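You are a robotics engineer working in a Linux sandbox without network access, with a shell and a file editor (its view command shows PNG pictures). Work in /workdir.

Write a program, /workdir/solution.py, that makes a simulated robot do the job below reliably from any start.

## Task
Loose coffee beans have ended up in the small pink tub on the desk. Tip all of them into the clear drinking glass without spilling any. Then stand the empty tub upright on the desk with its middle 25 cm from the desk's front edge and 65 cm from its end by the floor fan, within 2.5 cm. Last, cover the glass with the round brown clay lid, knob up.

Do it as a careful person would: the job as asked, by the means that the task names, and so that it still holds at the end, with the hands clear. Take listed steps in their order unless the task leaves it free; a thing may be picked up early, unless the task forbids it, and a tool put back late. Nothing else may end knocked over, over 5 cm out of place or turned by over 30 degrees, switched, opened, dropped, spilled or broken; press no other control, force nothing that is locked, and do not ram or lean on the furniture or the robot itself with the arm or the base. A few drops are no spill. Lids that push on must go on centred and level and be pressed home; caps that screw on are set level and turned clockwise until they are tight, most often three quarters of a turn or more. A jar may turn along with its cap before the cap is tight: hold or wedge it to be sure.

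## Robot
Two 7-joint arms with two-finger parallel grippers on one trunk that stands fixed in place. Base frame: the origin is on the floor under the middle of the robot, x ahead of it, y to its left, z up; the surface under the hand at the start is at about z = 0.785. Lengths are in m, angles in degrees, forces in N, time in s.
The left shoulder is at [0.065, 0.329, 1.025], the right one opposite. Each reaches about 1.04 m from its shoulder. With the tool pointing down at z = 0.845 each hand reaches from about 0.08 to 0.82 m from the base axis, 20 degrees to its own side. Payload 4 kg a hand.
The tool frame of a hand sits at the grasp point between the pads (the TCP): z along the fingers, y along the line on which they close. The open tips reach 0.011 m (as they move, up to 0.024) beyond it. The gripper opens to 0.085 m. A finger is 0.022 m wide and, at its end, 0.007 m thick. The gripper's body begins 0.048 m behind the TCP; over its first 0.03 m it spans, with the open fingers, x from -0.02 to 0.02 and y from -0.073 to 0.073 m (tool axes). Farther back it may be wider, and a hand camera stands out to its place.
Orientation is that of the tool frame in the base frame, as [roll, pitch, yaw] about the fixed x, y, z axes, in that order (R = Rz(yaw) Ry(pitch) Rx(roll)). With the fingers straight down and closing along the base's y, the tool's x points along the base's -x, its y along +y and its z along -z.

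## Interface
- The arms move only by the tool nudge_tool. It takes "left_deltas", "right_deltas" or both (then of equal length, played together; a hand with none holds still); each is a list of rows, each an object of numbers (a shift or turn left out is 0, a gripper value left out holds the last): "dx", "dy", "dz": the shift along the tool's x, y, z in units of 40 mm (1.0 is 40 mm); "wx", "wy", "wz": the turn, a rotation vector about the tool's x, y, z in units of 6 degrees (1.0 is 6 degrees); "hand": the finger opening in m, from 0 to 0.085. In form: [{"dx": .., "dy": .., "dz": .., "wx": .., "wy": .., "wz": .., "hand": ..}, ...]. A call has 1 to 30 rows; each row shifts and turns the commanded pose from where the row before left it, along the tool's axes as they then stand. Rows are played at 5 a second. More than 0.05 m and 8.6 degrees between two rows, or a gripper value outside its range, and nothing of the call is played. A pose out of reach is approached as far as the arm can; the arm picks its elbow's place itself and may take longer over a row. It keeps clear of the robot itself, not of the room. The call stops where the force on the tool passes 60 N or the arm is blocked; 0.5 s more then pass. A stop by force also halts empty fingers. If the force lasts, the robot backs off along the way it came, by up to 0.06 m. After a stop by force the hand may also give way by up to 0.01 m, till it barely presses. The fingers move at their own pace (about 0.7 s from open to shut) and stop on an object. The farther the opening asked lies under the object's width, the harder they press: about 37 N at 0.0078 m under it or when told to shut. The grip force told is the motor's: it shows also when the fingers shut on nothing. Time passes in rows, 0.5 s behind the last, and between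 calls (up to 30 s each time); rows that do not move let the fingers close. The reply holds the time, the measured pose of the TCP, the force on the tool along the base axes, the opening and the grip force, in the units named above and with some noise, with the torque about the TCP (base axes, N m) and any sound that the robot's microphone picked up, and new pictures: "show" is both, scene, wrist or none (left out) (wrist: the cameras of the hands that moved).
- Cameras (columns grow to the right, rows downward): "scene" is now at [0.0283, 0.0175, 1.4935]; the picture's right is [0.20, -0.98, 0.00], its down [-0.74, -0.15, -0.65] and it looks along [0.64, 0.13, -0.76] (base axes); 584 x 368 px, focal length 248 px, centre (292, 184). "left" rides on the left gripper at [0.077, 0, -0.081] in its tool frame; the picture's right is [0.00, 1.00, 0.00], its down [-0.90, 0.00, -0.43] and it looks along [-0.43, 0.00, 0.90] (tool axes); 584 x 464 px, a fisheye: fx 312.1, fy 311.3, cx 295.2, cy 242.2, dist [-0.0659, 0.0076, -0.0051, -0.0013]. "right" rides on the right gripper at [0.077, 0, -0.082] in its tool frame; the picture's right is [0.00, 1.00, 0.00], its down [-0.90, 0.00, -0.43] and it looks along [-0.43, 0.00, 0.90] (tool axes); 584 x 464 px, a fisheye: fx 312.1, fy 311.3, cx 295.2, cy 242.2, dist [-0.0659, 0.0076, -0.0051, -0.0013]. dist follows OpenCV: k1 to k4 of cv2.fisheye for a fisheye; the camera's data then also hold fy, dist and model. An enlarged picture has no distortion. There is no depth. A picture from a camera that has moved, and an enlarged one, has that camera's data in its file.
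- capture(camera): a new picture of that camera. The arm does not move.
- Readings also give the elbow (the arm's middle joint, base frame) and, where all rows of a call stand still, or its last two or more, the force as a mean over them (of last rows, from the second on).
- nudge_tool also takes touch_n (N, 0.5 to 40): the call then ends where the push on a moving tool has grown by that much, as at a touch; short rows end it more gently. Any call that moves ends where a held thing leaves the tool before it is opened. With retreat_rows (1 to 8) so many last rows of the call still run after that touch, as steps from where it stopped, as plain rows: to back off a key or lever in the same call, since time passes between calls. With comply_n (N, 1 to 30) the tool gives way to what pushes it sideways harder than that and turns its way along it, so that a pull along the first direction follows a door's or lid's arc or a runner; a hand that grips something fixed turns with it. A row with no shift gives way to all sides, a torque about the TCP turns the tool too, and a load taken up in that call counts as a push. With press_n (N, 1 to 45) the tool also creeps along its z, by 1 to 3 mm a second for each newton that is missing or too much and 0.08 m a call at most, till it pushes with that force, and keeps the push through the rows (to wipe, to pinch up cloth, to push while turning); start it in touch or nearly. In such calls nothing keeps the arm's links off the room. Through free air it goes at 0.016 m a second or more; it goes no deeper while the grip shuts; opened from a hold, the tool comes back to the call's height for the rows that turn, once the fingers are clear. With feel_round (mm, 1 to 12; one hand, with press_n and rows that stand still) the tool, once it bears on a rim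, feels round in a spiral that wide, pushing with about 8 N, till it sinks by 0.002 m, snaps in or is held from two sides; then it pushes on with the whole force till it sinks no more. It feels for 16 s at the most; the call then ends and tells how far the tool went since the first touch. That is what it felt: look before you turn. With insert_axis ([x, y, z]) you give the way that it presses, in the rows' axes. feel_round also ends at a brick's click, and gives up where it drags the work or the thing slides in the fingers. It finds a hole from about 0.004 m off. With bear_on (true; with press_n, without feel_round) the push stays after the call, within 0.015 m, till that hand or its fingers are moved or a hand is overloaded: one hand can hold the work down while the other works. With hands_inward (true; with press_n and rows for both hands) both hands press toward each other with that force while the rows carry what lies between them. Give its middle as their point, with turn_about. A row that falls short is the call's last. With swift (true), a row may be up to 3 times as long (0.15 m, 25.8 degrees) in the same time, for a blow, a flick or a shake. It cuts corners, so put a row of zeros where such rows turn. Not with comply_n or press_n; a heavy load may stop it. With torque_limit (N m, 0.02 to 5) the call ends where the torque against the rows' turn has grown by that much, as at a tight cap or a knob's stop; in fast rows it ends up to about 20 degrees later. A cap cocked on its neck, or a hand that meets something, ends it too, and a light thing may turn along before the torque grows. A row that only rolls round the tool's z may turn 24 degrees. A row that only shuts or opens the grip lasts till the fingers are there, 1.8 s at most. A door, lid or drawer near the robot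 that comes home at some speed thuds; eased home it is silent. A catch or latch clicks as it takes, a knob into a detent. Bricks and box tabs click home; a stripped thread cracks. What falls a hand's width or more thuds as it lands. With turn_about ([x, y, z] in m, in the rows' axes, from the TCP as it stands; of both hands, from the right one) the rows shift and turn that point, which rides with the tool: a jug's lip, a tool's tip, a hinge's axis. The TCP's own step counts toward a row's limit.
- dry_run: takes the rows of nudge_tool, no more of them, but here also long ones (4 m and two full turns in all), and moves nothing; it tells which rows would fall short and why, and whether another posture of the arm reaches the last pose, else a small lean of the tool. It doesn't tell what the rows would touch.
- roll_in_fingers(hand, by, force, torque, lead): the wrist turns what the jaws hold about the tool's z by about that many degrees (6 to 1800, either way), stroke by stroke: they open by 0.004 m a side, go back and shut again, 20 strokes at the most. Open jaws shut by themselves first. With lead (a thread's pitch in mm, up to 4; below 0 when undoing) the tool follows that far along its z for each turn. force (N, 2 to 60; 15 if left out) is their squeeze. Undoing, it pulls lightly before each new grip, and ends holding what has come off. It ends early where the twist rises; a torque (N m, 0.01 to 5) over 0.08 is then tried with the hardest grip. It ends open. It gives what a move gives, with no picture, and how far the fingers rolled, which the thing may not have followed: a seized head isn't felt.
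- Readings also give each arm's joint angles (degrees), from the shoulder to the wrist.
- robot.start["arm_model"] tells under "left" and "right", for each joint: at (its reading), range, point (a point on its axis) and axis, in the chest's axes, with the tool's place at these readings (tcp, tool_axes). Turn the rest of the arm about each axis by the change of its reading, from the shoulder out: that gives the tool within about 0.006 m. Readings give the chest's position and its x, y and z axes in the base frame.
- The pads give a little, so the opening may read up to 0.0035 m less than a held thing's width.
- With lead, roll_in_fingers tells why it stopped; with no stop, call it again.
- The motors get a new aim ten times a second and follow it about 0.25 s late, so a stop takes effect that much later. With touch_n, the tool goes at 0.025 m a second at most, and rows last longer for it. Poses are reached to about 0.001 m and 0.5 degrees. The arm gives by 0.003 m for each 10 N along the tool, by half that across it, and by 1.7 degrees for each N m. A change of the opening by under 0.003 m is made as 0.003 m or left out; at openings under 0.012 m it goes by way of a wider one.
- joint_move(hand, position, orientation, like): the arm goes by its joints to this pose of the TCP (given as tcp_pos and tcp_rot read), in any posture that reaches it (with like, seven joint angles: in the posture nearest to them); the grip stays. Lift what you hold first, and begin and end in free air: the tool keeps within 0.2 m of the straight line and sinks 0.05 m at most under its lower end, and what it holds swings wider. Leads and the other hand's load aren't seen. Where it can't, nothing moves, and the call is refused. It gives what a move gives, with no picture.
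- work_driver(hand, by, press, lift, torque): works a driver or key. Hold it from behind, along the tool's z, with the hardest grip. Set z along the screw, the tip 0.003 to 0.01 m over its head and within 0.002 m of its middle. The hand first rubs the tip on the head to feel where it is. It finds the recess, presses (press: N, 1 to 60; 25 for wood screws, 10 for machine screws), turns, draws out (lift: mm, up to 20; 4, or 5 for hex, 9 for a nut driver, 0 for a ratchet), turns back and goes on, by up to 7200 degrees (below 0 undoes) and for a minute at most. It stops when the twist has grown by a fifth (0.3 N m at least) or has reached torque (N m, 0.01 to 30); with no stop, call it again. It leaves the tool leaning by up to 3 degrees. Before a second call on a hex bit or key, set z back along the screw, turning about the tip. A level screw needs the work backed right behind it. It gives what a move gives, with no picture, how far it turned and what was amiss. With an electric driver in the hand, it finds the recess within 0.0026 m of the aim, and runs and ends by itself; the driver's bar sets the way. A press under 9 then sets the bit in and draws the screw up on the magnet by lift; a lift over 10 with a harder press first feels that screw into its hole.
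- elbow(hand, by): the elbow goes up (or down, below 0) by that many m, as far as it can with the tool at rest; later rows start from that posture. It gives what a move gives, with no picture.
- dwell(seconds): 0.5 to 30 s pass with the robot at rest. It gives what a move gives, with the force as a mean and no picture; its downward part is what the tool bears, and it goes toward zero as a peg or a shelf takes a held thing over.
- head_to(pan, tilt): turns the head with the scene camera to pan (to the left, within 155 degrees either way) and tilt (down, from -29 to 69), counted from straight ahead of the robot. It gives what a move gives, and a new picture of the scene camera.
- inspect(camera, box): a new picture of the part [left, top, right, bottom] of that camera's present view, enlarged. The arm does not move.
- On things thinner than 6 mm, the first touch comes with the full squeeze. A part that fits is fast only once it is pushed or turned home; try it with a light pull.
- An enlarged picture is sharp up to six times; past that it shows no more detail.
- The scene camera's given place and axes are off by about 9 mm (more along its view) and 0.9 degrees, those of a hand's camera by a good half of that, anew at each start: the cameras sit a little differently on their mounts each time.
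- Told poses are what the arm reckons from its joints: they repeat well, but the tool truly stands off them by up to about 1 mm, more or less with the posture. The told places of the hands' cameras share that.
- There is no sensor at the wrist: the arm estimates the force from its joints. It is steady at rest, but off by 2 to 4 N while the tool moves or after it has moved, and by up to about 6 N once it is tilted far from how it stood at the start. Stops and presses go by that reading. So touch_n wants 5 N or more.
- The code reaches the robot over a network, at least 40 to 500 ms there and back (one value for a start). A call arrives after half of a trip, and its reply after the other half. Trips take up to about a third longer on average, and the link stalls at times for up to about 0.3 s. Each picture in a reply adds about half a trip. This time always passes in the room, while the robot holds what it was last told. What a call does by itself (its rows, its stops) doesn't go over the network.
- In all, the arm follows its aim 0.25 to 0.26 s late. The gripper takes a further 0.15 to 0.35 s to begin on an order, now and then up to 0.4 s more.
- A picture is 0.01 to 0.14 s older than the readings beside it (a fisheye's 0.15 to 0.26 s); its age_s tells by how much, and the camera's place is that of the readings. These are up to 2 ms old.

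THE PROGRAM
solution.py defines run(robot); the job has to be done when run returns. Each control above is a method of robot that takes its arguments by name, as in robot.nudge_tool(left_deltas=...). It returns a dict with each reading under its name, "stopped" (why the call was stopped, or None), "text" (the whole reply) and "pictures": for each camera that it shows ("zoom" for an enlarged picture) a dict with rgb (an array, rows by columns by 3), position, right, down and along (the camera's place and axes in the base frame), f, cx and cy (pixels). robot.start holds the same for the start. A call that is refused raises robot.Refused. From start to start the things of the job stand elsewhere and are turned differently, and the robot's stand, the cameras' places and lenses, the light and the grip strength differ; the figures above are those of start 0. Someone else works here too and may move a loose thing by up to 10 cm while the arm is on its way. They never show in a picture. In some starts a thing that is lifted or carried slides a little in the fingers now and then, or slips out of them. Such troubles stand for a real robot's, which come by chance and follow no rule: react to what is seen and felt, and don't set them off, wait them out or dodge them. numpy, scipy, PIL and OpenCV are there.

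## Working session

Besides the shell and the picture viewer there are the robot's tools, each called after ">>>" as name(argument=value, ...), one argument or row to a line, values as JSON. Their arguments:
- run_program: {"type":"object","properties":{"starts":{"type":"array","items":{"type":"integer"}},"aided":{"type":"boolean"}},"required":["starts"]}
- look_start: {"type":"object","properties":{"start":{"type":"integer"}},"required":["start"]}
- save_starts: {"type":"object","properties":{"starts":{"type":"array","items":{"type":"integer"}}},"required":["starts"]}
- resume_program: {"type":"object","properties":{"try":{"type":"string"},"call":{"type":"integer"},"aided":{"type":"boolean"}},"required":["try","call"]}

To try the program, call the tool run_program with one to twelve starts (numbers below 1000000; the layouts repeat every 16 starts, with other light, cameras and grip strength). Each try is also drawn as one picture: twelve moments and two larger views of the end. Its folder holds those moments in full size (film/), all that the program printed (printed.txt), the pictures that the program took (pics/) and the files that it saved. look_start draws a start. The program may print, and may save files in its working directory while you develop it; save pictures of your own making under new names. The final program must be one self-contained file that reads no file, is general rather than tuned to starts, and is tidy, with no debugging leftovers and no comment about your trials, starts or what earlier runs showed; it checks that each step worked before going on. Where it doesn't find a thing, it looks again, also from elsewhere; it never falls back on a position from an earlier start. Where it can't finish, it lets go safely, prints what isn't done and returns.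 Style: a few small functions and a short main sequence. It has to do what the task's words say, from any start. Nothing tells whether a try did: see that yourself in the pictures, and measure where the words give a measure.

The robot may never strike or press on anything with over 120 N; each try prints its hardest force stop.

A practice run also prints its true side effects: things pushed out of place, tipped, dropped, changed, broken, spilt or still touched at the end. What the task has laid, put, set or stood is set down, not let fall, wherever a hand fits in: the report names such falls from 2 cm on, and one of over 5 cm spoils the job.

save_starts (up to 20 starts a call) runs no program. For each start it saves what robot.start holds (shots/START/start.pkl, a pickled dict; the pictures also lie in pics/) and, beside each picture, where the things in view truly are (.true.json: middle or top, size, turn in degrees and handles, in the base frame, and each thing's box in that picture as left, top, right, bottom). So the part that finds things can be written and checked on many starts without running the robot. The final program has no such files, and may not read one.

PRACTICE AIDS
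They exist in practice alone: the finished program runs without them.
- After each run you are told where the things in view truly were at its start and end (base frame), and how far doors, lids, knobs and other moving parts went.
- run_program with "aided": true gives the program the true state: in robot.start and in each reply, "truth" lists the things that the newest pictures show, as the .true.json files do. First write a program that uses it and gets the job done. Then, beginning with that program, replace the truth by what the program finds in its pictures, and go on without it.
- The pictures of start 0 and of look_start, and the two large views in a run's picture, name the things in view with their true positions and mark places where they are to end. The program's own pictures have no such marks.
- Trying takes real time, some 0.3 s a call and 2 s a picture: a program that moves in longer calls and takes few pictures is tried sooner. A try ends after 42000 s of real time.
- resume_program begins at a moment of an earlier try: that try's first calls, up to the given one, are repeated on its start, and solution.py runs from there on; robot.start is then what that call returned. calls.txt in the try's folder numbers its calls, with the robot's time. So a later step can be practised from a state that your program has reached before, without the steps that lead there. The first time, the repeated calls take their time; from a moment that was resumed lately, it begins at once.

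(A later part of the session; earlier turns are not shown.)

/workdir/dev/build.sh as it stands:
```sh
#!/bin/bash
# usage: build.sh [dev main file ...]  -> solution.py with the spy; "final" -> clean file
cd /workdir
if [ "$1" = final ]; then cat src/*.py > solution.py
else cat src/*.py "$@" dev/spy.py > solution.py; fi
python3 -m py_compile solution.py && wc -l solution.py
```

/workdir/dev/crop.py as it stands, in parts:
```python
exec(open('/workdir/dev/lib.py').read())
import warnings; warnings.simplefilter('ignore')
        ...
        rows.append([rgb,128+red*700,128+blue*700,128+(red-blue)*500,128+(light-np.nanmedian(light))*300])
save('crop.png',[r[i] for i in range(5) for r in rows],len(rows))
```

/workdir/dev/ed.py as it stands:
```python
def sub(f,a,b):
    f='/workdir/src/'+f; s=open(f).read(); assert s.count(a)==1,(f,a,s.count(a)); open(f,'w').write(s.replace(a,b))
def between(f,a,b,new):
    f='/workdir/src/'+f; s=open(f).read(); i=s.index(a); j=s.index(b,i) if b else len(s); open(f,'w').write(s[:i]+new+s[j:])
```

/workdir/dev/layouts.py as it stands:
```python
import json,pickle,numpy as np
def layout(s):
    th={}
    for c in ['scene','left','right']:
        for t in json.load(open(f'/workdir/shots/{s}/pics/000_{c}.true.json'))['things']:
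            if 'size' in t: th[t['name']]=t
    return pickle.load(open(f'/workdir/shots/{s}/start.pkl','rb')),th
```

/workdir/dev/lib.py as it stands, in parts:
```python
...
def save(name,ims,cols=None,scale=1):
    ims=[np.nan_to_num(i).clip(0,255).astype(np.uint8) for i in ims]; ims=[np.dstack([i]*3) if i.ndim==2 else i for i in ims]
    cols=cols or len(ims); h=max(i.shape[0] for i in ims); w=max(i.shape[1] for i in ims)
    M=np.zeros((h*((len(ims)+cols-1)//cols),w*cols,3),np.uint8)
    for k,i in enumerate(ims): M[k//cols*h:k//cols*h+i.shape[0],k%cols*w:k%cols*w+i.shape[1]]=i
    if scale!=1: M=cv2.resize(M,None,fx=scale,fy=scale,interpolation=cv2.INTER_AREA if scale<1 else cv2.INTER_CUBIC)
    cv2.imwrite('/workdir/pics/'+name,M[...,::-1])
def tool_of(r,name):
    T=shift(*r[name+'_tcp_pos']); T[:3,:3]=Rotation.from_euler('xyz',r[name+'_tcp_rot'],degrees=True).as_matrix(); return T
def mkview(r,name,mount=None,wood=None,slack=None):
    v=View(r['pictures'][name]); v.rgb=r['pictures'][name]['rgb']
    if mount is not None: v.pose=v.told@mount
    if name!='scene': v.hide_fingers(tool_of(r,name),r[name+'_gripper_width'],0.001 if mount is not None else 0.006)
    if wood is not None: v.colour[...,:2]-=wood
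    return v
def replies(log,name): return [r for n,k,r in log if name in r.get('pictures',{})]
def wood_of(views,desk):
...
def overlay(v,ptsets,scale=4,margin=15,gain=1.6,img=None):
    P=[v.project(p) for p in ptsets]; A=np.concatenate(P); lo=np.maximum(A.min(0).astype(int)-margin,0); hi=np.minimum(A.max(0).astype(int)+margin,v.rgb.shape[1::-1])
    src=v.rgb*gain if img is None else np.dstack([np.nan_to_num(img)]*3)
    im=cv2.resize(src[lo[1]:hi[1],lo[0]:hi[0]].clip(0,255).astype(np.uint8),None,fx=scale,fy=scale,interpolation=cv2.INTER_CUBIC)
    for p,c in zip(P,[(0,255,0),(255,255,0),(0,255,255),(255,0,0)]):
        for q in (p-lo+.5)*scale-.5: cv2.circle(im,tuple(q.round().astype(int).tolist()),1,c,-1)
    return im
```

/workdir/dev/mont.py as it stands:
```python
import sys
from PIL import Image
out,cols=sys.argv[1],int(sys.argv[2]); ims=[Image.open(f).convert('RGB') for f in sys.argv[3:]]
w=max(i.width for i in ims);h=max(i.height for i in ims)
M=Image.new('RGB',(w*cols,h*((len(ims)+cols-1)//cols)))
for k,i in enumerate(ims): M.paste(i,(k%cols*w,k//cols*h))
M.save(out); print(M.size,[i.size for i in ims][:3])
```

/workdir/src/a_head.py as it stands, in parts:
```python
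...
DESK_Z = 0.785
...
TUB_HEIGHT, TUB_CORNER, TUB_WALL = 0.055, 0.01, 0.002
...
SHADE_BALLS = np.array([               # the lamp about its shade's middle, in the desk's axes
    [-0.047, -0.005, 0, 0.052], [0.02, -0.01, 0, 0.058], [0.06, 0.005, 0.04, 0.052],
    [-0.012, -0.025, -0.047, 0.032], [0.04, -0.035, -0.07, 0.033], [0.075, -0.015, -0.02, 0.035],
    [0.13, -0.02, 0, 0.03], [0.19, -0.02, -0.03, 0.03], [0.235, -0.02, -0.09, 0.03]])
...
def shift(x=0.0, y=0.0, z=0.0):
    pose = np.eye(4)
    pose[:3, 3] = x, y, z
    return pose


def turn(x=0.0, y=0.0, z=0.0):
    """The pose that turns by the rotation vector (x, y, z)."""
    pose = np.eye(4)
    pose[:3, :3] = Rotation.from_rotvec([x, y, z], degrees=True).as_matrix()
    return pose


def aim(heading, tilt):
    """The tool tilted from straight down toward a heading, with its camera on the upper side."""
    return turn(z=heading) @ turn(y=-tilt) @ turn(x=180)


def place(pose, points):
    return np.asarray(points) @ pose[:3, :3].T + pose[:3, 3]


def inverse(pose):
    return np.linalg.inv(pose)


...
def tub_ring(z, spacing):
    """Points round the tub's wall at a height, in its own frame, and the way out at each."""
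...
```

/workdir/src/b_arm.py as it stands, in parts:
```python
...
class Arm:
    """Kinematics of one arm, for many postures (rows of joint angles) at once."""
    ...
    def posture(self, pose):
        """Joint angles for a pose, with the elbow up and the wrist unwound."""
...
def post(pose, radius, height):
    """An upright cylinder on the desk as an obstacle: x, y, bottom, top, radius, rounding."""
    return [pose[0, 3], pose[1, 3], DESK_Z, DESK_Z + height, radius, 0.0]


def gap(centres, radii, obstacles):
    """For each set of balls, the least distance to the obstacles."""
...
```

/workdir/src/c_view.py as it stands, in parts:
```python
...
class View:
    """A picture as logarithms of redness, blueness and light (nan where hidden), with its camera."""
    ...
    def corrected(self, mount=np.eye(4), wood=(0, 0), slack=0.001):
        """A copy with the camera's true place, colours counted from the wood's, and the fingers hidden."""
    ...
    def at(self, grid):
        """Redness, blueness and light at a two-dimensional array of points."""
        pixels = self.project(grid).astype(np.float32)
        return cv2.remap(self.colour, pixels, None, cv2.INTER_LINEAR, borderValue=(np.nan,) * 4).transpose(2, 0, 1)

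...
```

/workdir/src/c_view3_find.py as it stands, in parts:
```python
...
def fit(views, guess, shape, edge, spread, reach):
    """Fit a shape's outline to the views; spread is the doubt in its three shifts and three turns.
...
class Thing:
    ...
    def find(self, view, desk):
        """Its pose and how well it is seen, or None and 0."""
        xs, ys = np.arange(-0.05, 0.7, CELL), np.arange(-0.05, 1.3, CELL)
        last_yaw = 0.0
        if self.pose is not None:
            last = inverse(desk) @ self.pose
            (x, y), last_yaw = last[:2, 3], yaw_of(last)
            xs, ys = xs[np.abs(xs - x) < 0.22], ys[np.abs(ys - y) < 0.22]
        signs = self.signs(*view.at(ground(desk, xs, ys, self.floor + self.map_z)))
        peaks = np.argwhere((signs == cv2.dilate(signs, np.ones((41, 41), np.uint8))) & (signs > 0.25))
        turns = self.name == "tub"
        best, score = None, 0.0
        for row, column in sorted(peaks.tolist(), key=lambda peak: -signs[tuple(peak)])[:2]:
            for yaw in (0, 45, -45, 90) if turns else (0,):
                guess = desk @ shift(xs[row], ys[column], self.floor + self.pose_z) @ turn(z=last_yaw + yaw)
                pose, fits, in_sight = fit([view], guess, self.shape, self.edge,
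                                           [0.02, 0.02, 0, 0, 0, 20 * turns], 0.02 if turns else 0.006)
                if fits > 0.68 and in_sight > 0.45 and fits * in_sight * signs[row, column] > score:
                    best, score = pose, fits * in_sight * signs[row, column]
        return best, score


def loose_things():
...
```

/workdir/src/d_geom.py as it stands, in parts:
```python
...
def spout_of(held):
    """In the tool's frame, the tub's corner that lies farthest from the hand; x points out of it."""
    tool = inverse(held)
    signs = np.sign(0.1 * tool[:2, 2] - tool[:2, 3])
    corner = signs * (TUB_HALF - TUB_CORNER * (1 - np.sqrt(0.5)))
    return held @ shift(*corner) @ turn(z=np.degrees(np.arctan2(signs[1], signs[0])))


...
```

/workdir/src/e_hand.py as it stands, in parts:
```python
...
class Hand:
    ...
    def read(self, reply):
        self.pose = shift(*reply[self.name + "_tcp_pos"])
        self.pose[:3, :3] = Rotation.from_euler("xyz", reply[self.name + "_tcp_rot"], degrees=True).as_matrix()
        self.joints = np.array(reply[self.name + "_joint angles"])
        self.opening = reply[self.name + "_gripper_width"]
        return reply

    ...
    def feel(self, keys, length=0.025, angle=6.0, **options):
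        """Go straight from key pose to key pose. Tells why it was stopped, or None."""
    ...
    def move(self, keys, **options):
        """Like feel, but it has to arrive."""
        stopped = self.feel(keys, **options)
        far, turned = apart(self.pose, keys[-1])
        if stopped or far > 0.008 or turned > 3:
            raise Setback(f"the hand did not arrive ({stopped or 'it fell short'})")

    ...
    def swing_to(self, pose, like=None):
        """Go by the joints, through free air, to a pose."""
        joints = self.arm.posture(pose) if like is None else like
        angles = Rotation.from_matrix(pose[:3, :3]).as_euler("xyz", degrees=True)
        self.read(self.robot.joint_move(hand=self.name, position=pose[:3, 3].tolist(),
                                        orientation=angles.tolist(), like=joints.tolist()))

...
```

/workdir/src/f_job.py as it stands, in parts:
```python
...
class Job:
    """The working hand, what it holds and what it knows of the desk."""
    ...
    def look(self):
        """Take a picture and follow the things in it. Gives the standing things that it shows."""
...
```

>>> run_program(
  starts=[3],
  aided=true,
)

```text
start 3: the program crashed; ended at 26 s after 5 calls; force stops 0; side effects: none; picture: runs/011_start3/film.png
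truly, at the start (base frame, m): clip tub middle [0.869, 0.342, 0.812], turned 0.0 degrees; drinking glass middle [0.672, 0.311, 0.845], turned 172.0 degrees; near desk middle [0.852, 0.125, 0.392], turned 0.0 degrees; teapot lid middle [0.589, -0.225, 0.8], turned -8.0 degrees
truly, at the end (base frame, m): clip tub middle [0.869, 0.342, 0.812], turned 0.0 degrees; drinking glass middle [0.672, 0.311, 0.845], turned 172.0 degrees; near desk middle [0.852, 0.125, 0.392], turned 0.0 degrees; teapot lid middle [0.589, -0.225, 0.8], turned -8.0 degrees; ballpoint pen middle [0.835, -0.14, 0.79], turned 65.0 degrees; study lamp shade middle [0.89, 0.198, 1.136], turned to -70.0 degrees (shut -70.0, open 10.0); ballpoint pen middle [0.8, -0.28, 0.79], turned 110.0 degrees
truly, parts that move: study lamp shade turns from -70 (shut) to 10 (open) degrees: -70 at the start, -70 to -70 on the way, -70 at the end
Traceback (most recent call last):
  File "solution.py", line 977, in run
    try: _run(SPY)
         ~~~~^^^^^
  File "solution.py", line 920, in run
    step(job)
    ~~~~^^^^^
  File "solution.py", line 971, in survey
    _survey(job); _report(job,'survey '+job.hand.name+f' spot {place(job.desk,[*SPOT,0])[:2].round(4)}',job.things)
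    ~~~~~~~^^^^^
  File "solution.py", line 838, in survey
    hand.swing_to(desk @ shift(x, y, z) @ aim(heading, tilt))
    ~~~~~~~~~~~~~^^^^^^^^^^^^^^^^^^^^^^^^^^^^^^^^^^^^^^^^^^^^
  File "solution.py", line 691, in swing_to
    self.read(self.robot.joint_move(hand=self.name, position=pose[:3, 3].tolist(),
              ~~~~~~~~~~~~~~~~~~~~~^^^^^^^^^^^^^^^^^^^^^^^^^^^^^^^^^^^^^^^^^^^^^^^
  File "solution.py", line 940, in g
    r=f(**k); s.log.append((n,k,r)); s.note(r)
Refused: it found no way there; nothing moved
```

```bash
cd /workdir; python3 - <<'E'
exec(open('/workdir/dev/ed.py').read())
between('g_main.py','    raw = []','    job.mount = ','''    right, left = (desk @ shift(0.09, y, 0.31) @ aim(0, 30) for y in (0.44, 0.8))
    ahead = desk @ shift(0.08, 0.65 - 0.1 * side, 0.45) @ aim(14 * side, 70)
    raw = []
    for pose in (right @ turn(z=-30), right @ turn(z=30), ahead, left @ turn(z=30), left @ turn(z=-30)):
        hand.swing_to(pose)
        raw.append(hand.look())
''')
E
cat > /tmp/t.py <<'E'
exec(open('/workdir/dev/plantest.py').read().split('def table')[0])
for s in range(16):
    st,th=layout(s); D=th['near desk']; desk=shift(*D['centre'][:2],DESK_Z)@turn(z=D['yaw'])@shift(-.3525,-.635)
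    arm=Arm(st,'right' if s==1 else 'left'); side=np.sign(arm.shoulder[1])
    right, left = (desk @ shift(0.09, y, 0.31) @ aim(0, 30) for y in (0.44, 0.8))
    ahead = desk @ shift(0.08, 0.65 - 0.1 * side, 0.45) @ aim(14 * side, 70)
    print(s,inverse(desk)[:2,3].round(2),[(round(float(np.linalg.norm(place(T,[0,0,-.31])-arm.shoulder)),2),int(np.min(np.minimum(arm.posture(T)-arm.limits[:,0],arm.limits[:,1]-arm.posture(T))))) for T in (right,ahead,left)])
print(arm.limits)
E
python3 /tmp/t.py; dev/build.sh
```

```text
0 [-0.45  0.46] [(0.58, 54), (0.48, 45), (0.47, 42)]
1 [-0.45  0.56] [(0.36, 21), (0.55, 16), (0.56, 43)]
2 [-0.45  0.51] [(0.62, 50), (0.52, 45), (0.47, 43)]
3 [-0.5   0.51] [(0.65, 48), (0.54, 50), (0.51, 50)]
4 [-0.45  0.51] [(0.61, 50), (0.51, 45), (0.47, 43)]
5 [-0.45  0.56] [(0.47, 43), (0.42, 16), (0.36, 21)]
6 [-0.45  0.51] [(0.62, 50), (0.51, 45), (0.47, 43)]
7 [-0.45  0.51] [(0.62, 50), (0.52, 45), (0.47, 43)]
8 [-0.45  0.51] [(0.62, 50), (0.51, 45), (0.47, 43)]
9 [-0.45  0.46] [(0.59, 55), (0.48, 45), (0.47, 42)]
10 [-0.45  0.46] [(0.59, 54), (0.48, 45), (0.47, 42)]
11 [-0.45  0.51] [(0.61, 50), (0.51, 45), (0.47, 43)]
12 [-0.5   0.46] [(0.62, 53), (0.51, 49), (0.5, 50)]
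13 [-0.45  0.46] [(0.59, 54), (0.48, 45), (0.47, 42)]
14 [-0.5   0.51] [(0.64, 48), (0.53, 50), (0.5, 50)]
15 [-0.45  0.46] [(0.59, 55), (0.48, 45), (0.47, 42)]
[[-175.  175.]
 [-126.  126.]
 [-175.  175.]
 [   2.  145.]
 [-175.  175.]
 [-117.  117.]
 [-175.  175.]]
978 solution.py
```

>>> run_program(
  starts=[3],
  aided=true,
)

```text
start 3: the program ran to its end; ended at 175 s after 64 calls; force stops 0; side effects: none; picture: runs/012_start3/film.png
truly, at the start (base frame, m): clip tub middle [0.869, 0.342, 0.812], turned 0.0 degrees; drinking glass middle [0.672, 0.311, 0.845], turned 172.0 degrees; near desk middle [0.852, 0.125, 0.392], turned 0.0 degrees; teapot lid middle [0.589, -0.225, 0.8], turned -8.0 degrees
truly, at the end (base frame, m): clip tub middle [0.752, 0.14, 0.812], turned 15.0 degrees; drinking glass middle [0.672, 0.31, 0.845], turned 172.0 degrees; near desk middle [0.852, 0.125, 0.392], turned 0.0 degrees; teapot lid middle [0.673, 0.311, 0.92], turned 37.0 degrees; study lamp shade middle [0.89, 0.198, 1.136], turned to -70.0 degrees (shut -70.0, open 10.0); school atlas middle [0.665, 0.6, 0.792], turned 62.0 degrees
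truly, parts that move: study lamp shade turns from -70 (shut) to 10 (open) degrees: -70 at the start, -70 to -70 on the way, -70 at the end; clock winding key turns from 0 (shut) to 360 (open) degrees: -0 at the start, -0 to -0 on the way, -0 at the end; study lamp switch slides from 0 (shut) to 14 (open) mm: 0 at the start, 0 to 0 on the way, 0 at the end
 12 t51 survey left spot [0.7489 0.1389]: tube[1,1,1] glasse[-2,-1,0] lide[-2,-1,0]
 14 t64 confirm: tube[-2,0,1]
 19 t72 take: tub*e[-3,-1,1] tilt 1/0 fit 1.00 w3
 21 t78 confirm: tub*e[-3,1,2] tilt 1/1 fit 1.00 w3 glasse[-3,-1,0]
 23 t84 tip_beans: tub*e[-3,0,1] tilt 42/42 fit 1.00 w3 glasse[-3,2,-2]
 25 t89 tip_beans: tub*e[-3,0,0] tilt 70/72 fit 1.00 w3
 27 t95 tip_beans: tub*e[-3,0,2] tilt 96/96 fit 1.00 w3 glasse[-4,0,0]
 29 t100 tip_beans: tub*e[-3,1,1] tilt 115/115 fit 0.98 w3
 31 t105 tip_beans: tub*e[-3,1,2] tilt 134/135 fit 0.98 w3
 35 t121 stand_tub: tub*e[-4,-1,3] tilt 2/2 fit 1.00 w3
call 37 nudge_tool STOP stopped in row 8 (left hand): the force on the tool changed by as much as was asked; the commanded pose now lies on the row's line, as far along as the tool got
 40 t129 confirm: tube[-2,0,1] glasse[-3,-1,0]
 42 t135 confirm:
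 44 t140 search: tube[0,2,1] lide[-1,-1,0]
the lid was not where it had been
 46 t144 confirm: lide[-2,0,0]
 51 t152 take: lid*e[-3,0,4] tilt 2/0 fit 0.96 w20
 53 t158 confirm: tube[0,-4,1] lid*e[-1,-2,3] tilt 2/2 fit 0.75 w20
 55 t162 search: tube[1,-4,1] glasse[-1,-3,0] lid*e[-3,-2,3] tilt 3/2 fit 1.00 w20
the glass was not where it had been
 57 t165 confirm: tube[-1,-3,1] glasse[-2,-1,0] lid*e[-3,-1,3] tilt 1/2 fit 0.93 w20
 59 t168 cover_glass: tube[-2,-4,1] lid*e[-3,-1,3] tilt 3/3 fit 0.92 w19
call 61 nudge_tool STOP stopped in row 7 (left hand): the force on the tool changed by as much as was asked; the commanded pose now lies on the row's line, as far along as the tool got
 64 t175 confirm: tube[-2,-3,1] lide[-3,-2,0]
```

View /workdir/runs/012_start3/film.png

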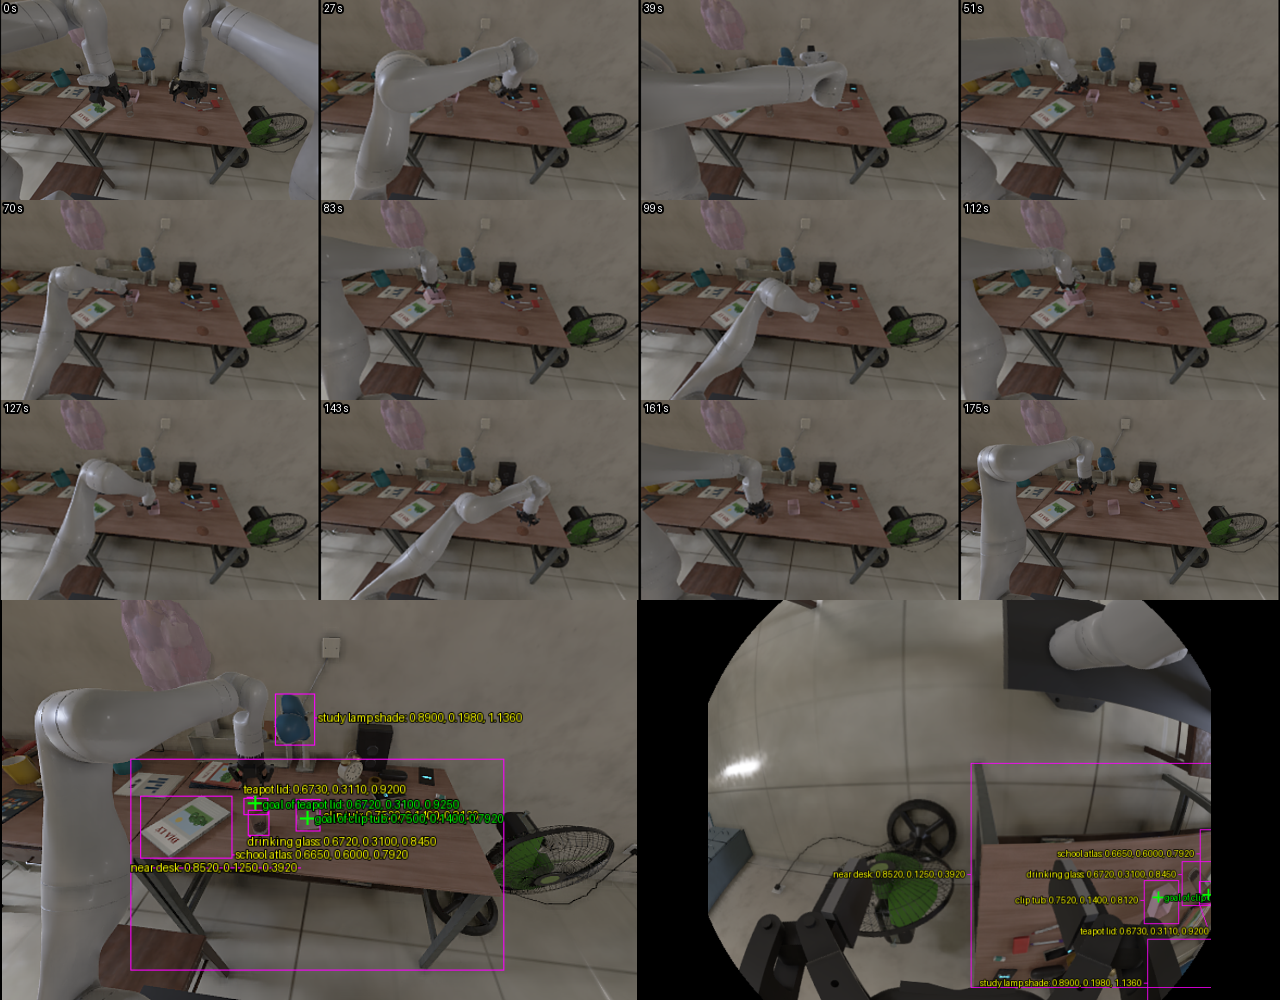

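```bash
cd /workdir; ls runs/012_start3/pics/*left.png | wc -l; python3 dev/mont.py pics/close.png 4 $(ls runs/012_start3/pics/*left.png | tail -n +7 | head -16); python3 -c "
from PIL import Image
i=Image.open('/workdir/pics/close.png'); i=i.resize((i.width*3//4,i.height*3//4)).point(lambda v:min(255,v*1.3)); i.save('/workdir/pics/close.png')"
```

```text
25
(2336, 1856) [(584, 464), (584, 464), (584, 464)]
```

View /workdir/pics/close.png

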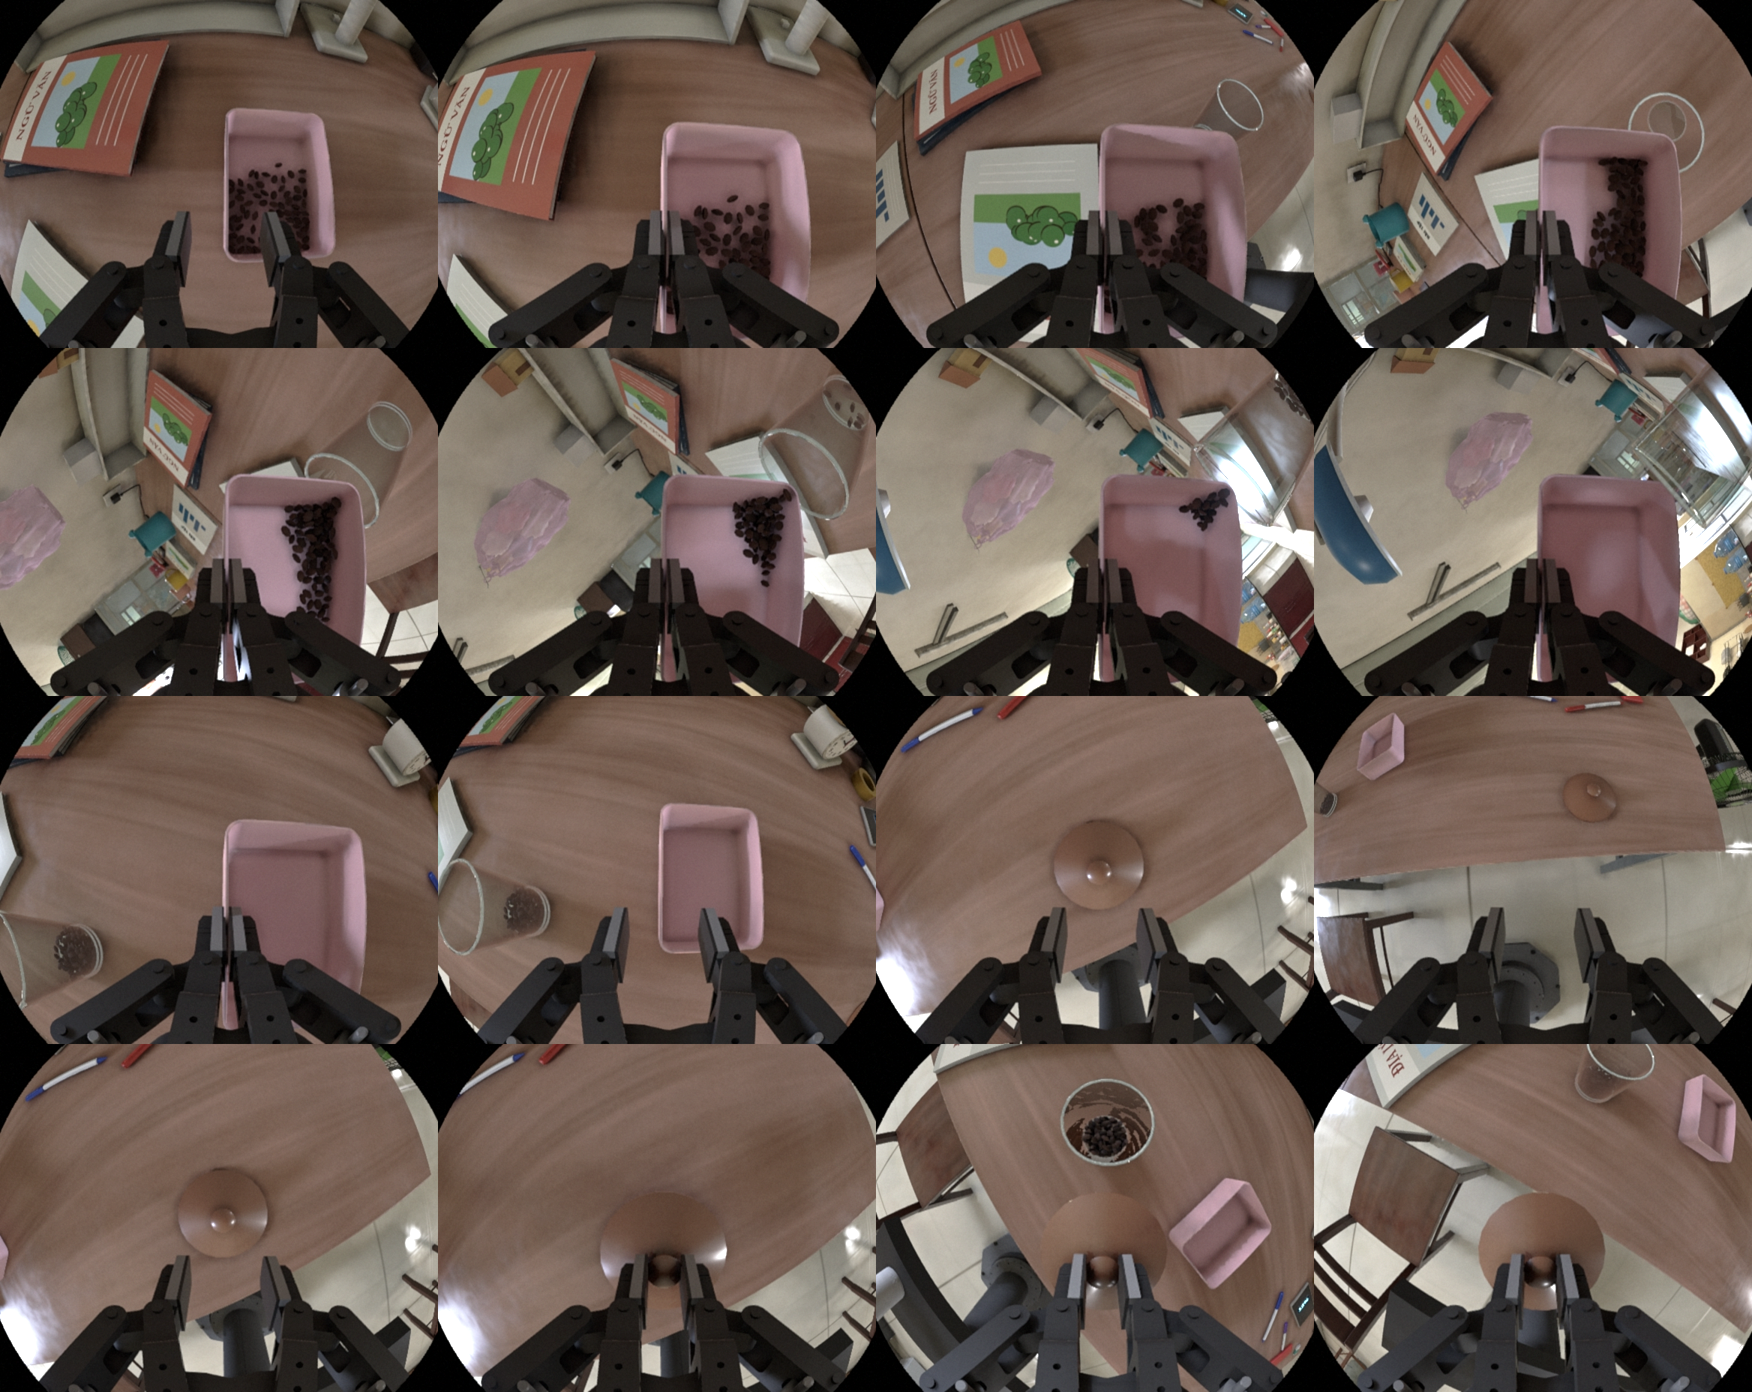

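```bash
cd /workdir; python3 - <<'E'
s=open('dev/lib.py').read()
a=s.index('def mkview'); b=s.index('def replies')
s=s[:a]+'''def mkview(r,name,mount=np.eye(4),wood=(0,0),slack=.001):
    v=View(r['pictures'][name],tool_of(r,name),r[name+'_gripper_width']).corrected(mount,wood,slack); v.rgb=r['pictures'][name]['rgb']
    return v
def looks(d):
    log=pickle.load(open(f'{d}/log.pkl','rb'))
    for L in pickle.load(open(f'{d}/looks.pkl','rb')):
        if L['call']>=len(log): continue
        r=log[L['call']][2]; v=mkview(r,L['name'],L['mount'],L['wood']); T={t.name:t for t in loose_things()}
        for n,(p,f) in L['poses'].items(): T[n].pose,T[n].floor=p,f
        yield L,r,v,T
def look_at(d,call): return next(x for x in looks(d) if x[0]['call']==call)
'''+s[b:]
open('dev/lib.py','w').write(s)
exec(open('/workdir/dev/ed.py').read())
sub('c_view3_find.py','        best, score = None, 0.0\n','        best, score = None, 0.0\n        self.info = [signs.max()]\n')
sub('c_view3_find.py','                if fits > 0.68','                self.info.append((pose, signs[row, column], fits, in_sight))\n                if fits > 0.68')
E
cat > dev/why.py <<'E'
exec(open('/workdir/dev/lib.py').read())
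import warnings; warnings.simplefilter('ignore')
ims=[]
for a in sys.argv[1:]:
    d,call,name=a.split(':'); L,r,v,T=look_at(glob.glob(f'/workdir/runs/{d}')[0],int(call)); th=T[name]
    if L['load']==name: P=v.tool@L['held']
    else:
        th.find(v,L['desk']); print(a,round(th.info[0],2),[(((p-th.pose)[:2,3]*1000).round().tolist(),round(s,2),round(f,2),round(c,2)) for p,s,f,c in th.info[1:]]); P=th.pose
    P,f,c=fit([v],P,th.shape,th.edge,[.01,.01,.005*(L['load']==name),0,0,0],.006); print('  from last pose',round(f,2),round(c,2),(fit.info[0]*1000).round(1)[::3])
    eye=v.pose[:3,3]; pts,out=th.shape(place(inverse(P),eye)); sp=place(P,pts); out=out@P[:3,:3].T
    hp=.5*np.median(np.linalg.norm(sp-eye,axis=1))/v.focal[0]; off=np.arange(-40,41)*hp
    col=np.mean([v.at(sp[:,None]+off[:,None]*out[:,None]+s*np.cross(P[:3,2],out)[:,None]) for s in np.linspace(-.002,.002,5)],0)
    big=lambda x:cv2.resize(np.nan_to_num(x).astype(np.float32),(324,324),interpolation=cv2.INTER_NEAREST)
    o=overlay(v,[sp],2); o=cv2.resize(o,None,fx=324/max(o.shape),fy=324/max(o.shape),interpolation=cv2.INTER_AREA)
    ims+=[o,big(128+(col[0]-col[1])*400),big(128+(col[2]-np.nanmedian(col[2]))*150),big(th.edge(*col)*50)]
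save('crop.png',ims,4)
E
python3 dev/why.py 012_start3:42:lid 012_start3:53:glass 012_start3:25:glass
```

```text
012_start3:42:lid 0.36 [([-0.0, 1.0], 0.36, 0.57, 0.92)]
  from last pose 0.55 0.92 [-0.3 -0.6 -0.9 -1.6 -1.7 -1.4 -0.8 -0.8 -0.1 -1.5 -1.1 -1.4]
012_start3:53:glass 0.97 [([2.0, -1.0], 0.97, 0.62, 1.0), ([43.0, -133.0], 0.33, 0.17, 1.0)]
  from last pose 0.62 1.0 [-1.5 -1.5 -1.3 -1.  -0.5 -0.6 -0.3 -0.  -0.3 -0.6 -0.3 -0.6 -1.4 -1.4 -1.6 -1.6]
012_start3:25:glass 0.38 [([-0.0, 42.0], 0.38, 0.38, 1.0), ([107.0, 173.0], 0.34, 0.35, 1.0)]
  from last pose 0.15 1.0 [1.9 0.2 1.5]
```

View /workdir/pics/crop.png

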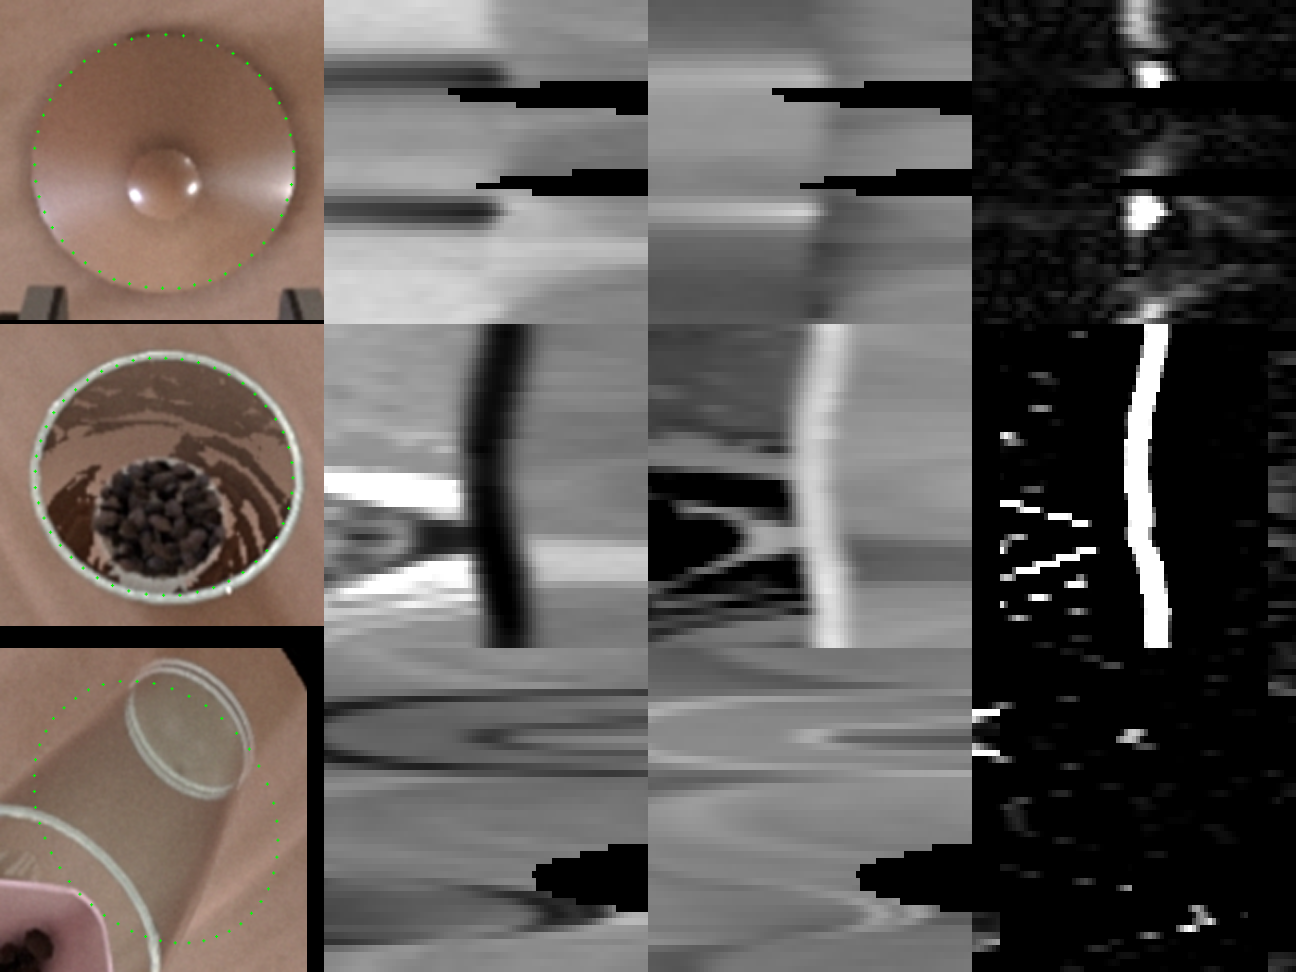

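```bash
cd /workdir; cat > /tmp/t.py <<'E'
exec(open('/workdir/dev/lib.py').read())
import warnings; warnings.simplefilter('ignore')
d='runs/012_start3'
for L,r,v,T in looks(d):
    if 19<L['call']<33:
        print(L['call'],r['left_ft_force'],[(t['name'][:5],t['centre'],t['tilt'],t['yaw']) for t in r['truth'] if t['name'] in('drinking glass','clip tub')],T['glass'].pose[:3,3].round(3))
        tub=v.tool@L['after']['held']; pts=place(tub,np.concatenate([tub_ring(z,.002)[0] for z in np.linspace(0,-.055,30)]))
        g=shift(.672,.311); print('   gap',gap(pts[None],0,[post(g,.034,.12)]).round(4),'lip',(v.tool@spout_of(L['after']['held']))[:3,3].round(3))
E
python3 /tmp/t.py
```

```text
21 [2.0, -2.4, -2.0] [('clip ', [0.615, 0.478, 0.939], 1, -30.0), ('drink', [0.672, 0.311, 0.845], 0, 172.0)] [0.67  0.31  0.785]
   gap [0.0752] lip [0.641 0.416 0.969]
23 [-0.6, -0.1, 7.8] [('clip ', [0.655, 0.384, 0.973], 42, -32.0), ('drink', [0.672, 0.315, 0.847], 3, 172.0)] [0.669 0.31  0.785]
   gap [0.0081] lip [0.67  0.316 0.95 ]
25 [-1.3, 1.5, 4.4] [('clip ', [0.66, 0.378, 0.975], 72, -18.0), ('drink', [0.673, 0.332, 0.851], 19, 172.0)] [0.669 0.317 0.785]
   gap [0.0091] lip [0.668 0.329 0.92 ]
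27 [-1.2, 0.5, 5.1] [('clip ', [0.661, 0.343, 0.978], 96, 1.0), ('drink', [0.672, 0.31, 0.845], 0, 172.0)] [0.669 0.317 0.785]
   gap [0.0039] lip [0.667 0.322 0.909]
29 [-1.4, -0.3, -0.6] [('clip ', [0.659, 0.315, 0.978], 115, 17.0), ('drink', [0.672, 0.31, 0.845], 0, 172.0)] [0.668 0.31  0.785]
   gap [0.0005] lip [0.669 0.319 0.906]
31 [-0.7, -0.9, 0.5] [('clip ', [0.657, 0.289, 0.975], 135, 30.0), ('drink', [0.672, 0.31, 0.845], 0, 172.0)] [0.668 0.31  0.785]
   gap [0.0039] lip [0.668 0.317 0.909]
```

```bash
cd /workdir; cat > /tmp/t.py <<'E'
exec(open('/workdir/dev/lib.py').read())
ims=[]
for L,r,v,T in looks('runs/012_start3'):
    if L['call'] in (23,25,27):
        ims.append(cv2.resize((v.rgb[20:260,340:584]*1.5).clip(0,255).astype(np.uint8),None,fx=2,fy=2,interpolation=cv2.INTER_CUBIC))
save('crop.png',ims)
log=pickle.load(open('runs/012_start3/log.pkl','rb'))
for i in range(21,28): print(i,log[i][2]['t'],log[i][2]['left_tcp_pos'],log[i][2]['left_ft_force'],log[i][2]['left_torque'],[(t['centre'],t['tilt']) for t in log[i][2].get('truth',[]) if t['name']=='drinking glass'])
print(log[24][2]['text'])
E
python3 /tmp/t.py; ls runs/012_start3/film
```

```text
21 78.3 [0.6297, 0.5173, 0.9642] [2.0, -2.4, -2.0] [0.08, 0.38, 0.03] [([0.672, 0.311, 0.845], 0)]
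22 82.9 [0.6777, 0.3911, 1.0188] [-0.7, 0.1, 8.2] [-0.48, 0.26, -0.14] [([0.672, 0.315, 0.847], 4)]
23 83.8 [0.6777, 0.3909, 1.0188] [-0.6, -0.1, 7.8] [-0.45, 0.24, -0.12] [([0.672, 0.315, 0.847], 3)]
24 88.3 [0.683, 0.3589, 1.0163] [-1.5, 1.4, 4.5] [0.12, 0.2, -0.23] [([0.673, 0.332, 0.851], 19)]
25 89.1 [0.683, 0.3589, 1.0163] [-1.3, 1.5, 4.4] [0.1, 0.2, -0.21] [([0.673, 0.332, 0.851], 19)]
26 94.3 [0.6825, 0.3076, 1.0086] [-1.0, 0.5, 5.2] [-0.27, 0.08, -0.06] [([0.672, 0.31, 0.845], 0)]
27 95.1 [0.6825, 0.3075, 1.0085] [-1.2, 0.5, 5.1] [-0.25, 0.05, -0.08] [([0.672, 0.31, 0.845], 0)]
t: 88.3
left_tcp_pos: [0.683, 0.3589, 1.0163]
left_tcp_rot: [-133.3, 20.5, -53.5]
left_ft_force: [-1.5, 1.4, 4.5]
left_torque: [0.12, 0.2, -0.23]
left_gripper_width: 0.0032
left_grasp_force: 32.0
left_joint angles: [10.0, 35.9, -14.3, 84.3, 65.8, 65.5, 9.0]
left_elbow: [0.302, 0.2931, 1.3669]
right_tcp_pos: [0.2498, -0.5498, 1.2001]
right_tcp_rot: [-179.8, -0.1, -180.0]
right_ft_force: [0.6, 1.0, 0.1]
right_torque: [-0.02, 0.13, -0.23]
right_gripper_width: 0.0851
right_grasp_force: 0.1
right_joint angles: [27.6, -10.4, 62.6, 82.0, -170.3, -102.7, 36.7]
right_elbow: [0.0011, -0.371, 1.4401]
left joints allow a turn about the tool's z of: [170.0, -270.0]
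chest position: [-0.0001, 0.0001, 1.0247]
chest axes: [[1.0, 0.0, 0.0001], [0.0, 1.0, 0.0], [-0.0001, 0.0, 1.0]]
head pan, tilt: [6.2, 40.7]
00_0s.png
01_27s.png
02_39s.png
03_51s.png
04_70s.png
05_83s.png
06_99s.png
07_112s.png
08_127s.png
09_143s.png
10_161s.png
11_175s.png
```

View /workdir/pics/crop.png

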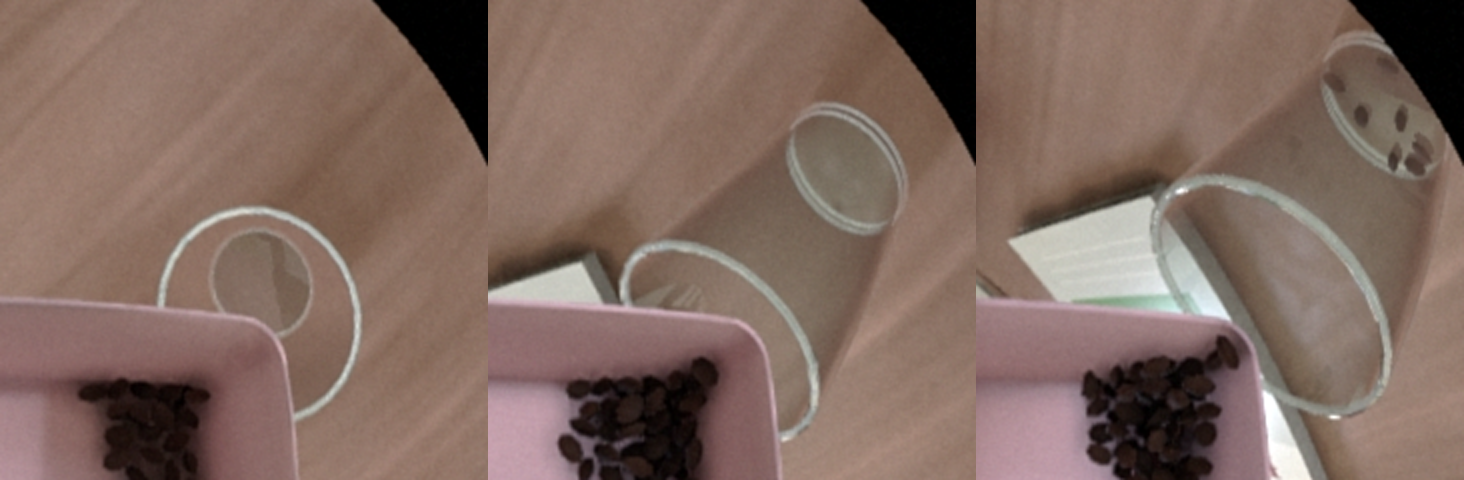

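```bash
cd /workdir; cat > dev/resume.py <<'E'
import pickle as _p
def resumed(robot,d,call):
    """Job state of an earlier try just after the look at this call."""
    log=_p.load(open(f'/workdir/runs/{d}/log.pkl','rb')); Ls=_p.load(open(f'/workdir/runs/{d}/looks.pkl','rb'))
    now=robot.start; robot.start=log[0][2]; job=Job(robot); job.hand.read(now); job.idle.read(now)
    L=[l for l in Ls if l['call']<=call][-1]
    job.mount,job.wood,job.desk=L['mount'],L['wood'],L['desk']; job.held=L.get('after',L)['held']
    for t in job.things:
        t.pose,t.floor=L['poses'][t.name]; t.pose=L.get('after',{}).get('poses',{}).get(t.name,t.pose)
        if t.name==L['load']: job.load=t
    job.fixed+=[[x,y,z,z,0,r] for (x,y,z),r in zip(place(job.desk@shift(.375,.72,.35),SHADE_BALLS[:,:3]),SHADE_BALLS[:,3])]
    return job
E
cat > dev/probe.py <<'E'
def run(robot):
    job=resumed(robot,'012_start3',35); hand=job.hand
    pts=np.concatenate([tub_ring(z,.004)[0] for z in (0,-TUB_HEIGHT)])
    base=job.desk@shift(.17,.5,.16)
    for direction,tilt in ((-45,0),(-45,20),(-45,45),(-45,70),(-90,30),(0,20),(90,15)):
        P=base@turn(z=-10)@turn(z=direction)@turn(y=tilt)@turn(z=-direction)
        low=place(P,pts)[:,2].min()-DESK_Z
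        hand.move([P@inverse(job.held)]); hand.move([shift(z=.05-low)@P@inverse(job.held)])
        st=hand.feel([shift(z=-.004-low)@P@inverse(job.held)],length=.002,touch_n=6)
        t=robot.truth['clip tub']
        print(direction,tilt,bool(st),'gap',round(place(hand.pose@job.held,pts)[:,2].min()-DESK_Z,4),t['centre'],t['tilt'],t['foot_top_z'],robot.last['left_ft_force'])
        hand.move([P@inverse(job.held)])
E
dev/build.sh dev/resume.py dev/probe.py
```

```text
1004 solution.py
```

>>> resume_program(
  try="012_start3",
  call=35,
  aided=true,
)

```text
start 3: the program crashed; ended at 141 s after 9 calls; force stops 0; side effects: none; picture: runs/013_start3/film.png
truly, at the start (base frame, m): clip tub middle [0.869, 0.342, 0.812], turned 0.0 degrees; drinking glass middle [0.672, 0.311, 0.845], turned 172.0 degrees; near desk middle [0.852, 0.125, 0.392], turned 0.0 degrees; teapot lid middle [0.589, -0.225, 0.8], turned -8.0 degrees
truly, at the end (base frame, m): clip tub middle [0.668, 0.006, 0.812], turned -12.0 degrees; drinking glass middle [0.672, 0.31, 0.845], turned 172.0 degrees; near desk middle [0.852, 0.125, 0.392], turned 0.0 degrees; teapot lid middle [0.589, -0.225, 0.8], turned -8.0 degrees; ballpoint pen middle [0.835, -0.14, 0.79], turned 65.0 degrees; study lamp shade middle [0.89, 0.198, 1.136], turned to -70.0 degrees (shut -70.0, open 10.0); ballpoint pen middle [0.8, -0.28, 0.79], turned 110.0 degrees; alarm clock middle [1.03, -0.02, 0.869], turned -50.0 degrees; mobile phone middle [0.95, -0.2, 0.789], turned 20.0 degrees; ballpoint pen middle [0.882, -0.27, 0.79], turned 90.0 degrees; clock winding key middle [1.064, 0.008, 0.853], turned to -0.0 degrees (shut 0.0, open 360.0); tape roll middle [1.015, -0.14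, 0.8], turned -47.0 degrees
truly, parts that move: study lamp shade turns from -70 (shut) to 10 (open) degrees: -70 at the start, -70 to -70 on the way, -70 at the end; clock winding key turns from 0 (shut) to 360 (open) degrees: -0 at the start, -0 to -0 on the way, -0 at the end
call 3 nudge_tool STOP stopped in row 27 (left hand): the force on the tool changed by as much as was asked; the commanded pose now lies on the row's line, as far along as the tool got
-45 0 True gap 0.0027 [0.673, -0.012, 0.813] 1 [0.785, 0.842] [1.3, -1.4, -0.1]
call 7 nudge_tool STOP stopped in row 10 (left hand): the held thing left the tool; the commanded pose is now the measured one
-45 20 True gap 0.0319 [0.668, 0.006, 0.812] 0 [0.785, 0.84] [1.3, 0.1, -0.4]
Traceback (most recent call last):
  File "solution.py", line 1003, in run
    try: _run(SPY)
         ~~~~^^^^^
  File "solution.py", line 947, in run
    hand.move([P@inverse(job.held)]); hand.move([shift(z=.05-low)@P@inverse(job.held)])
    ~~~~~~~~~^^^^^^^^^^^^^^^^^^^^^^^
  File "solution.py", line 684, in move
    raise Setback(f"the hand did not arrive ({stopped or 'it fell short'})")
<run_path>.Setback: the hand did not arrive (it fell short)
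```

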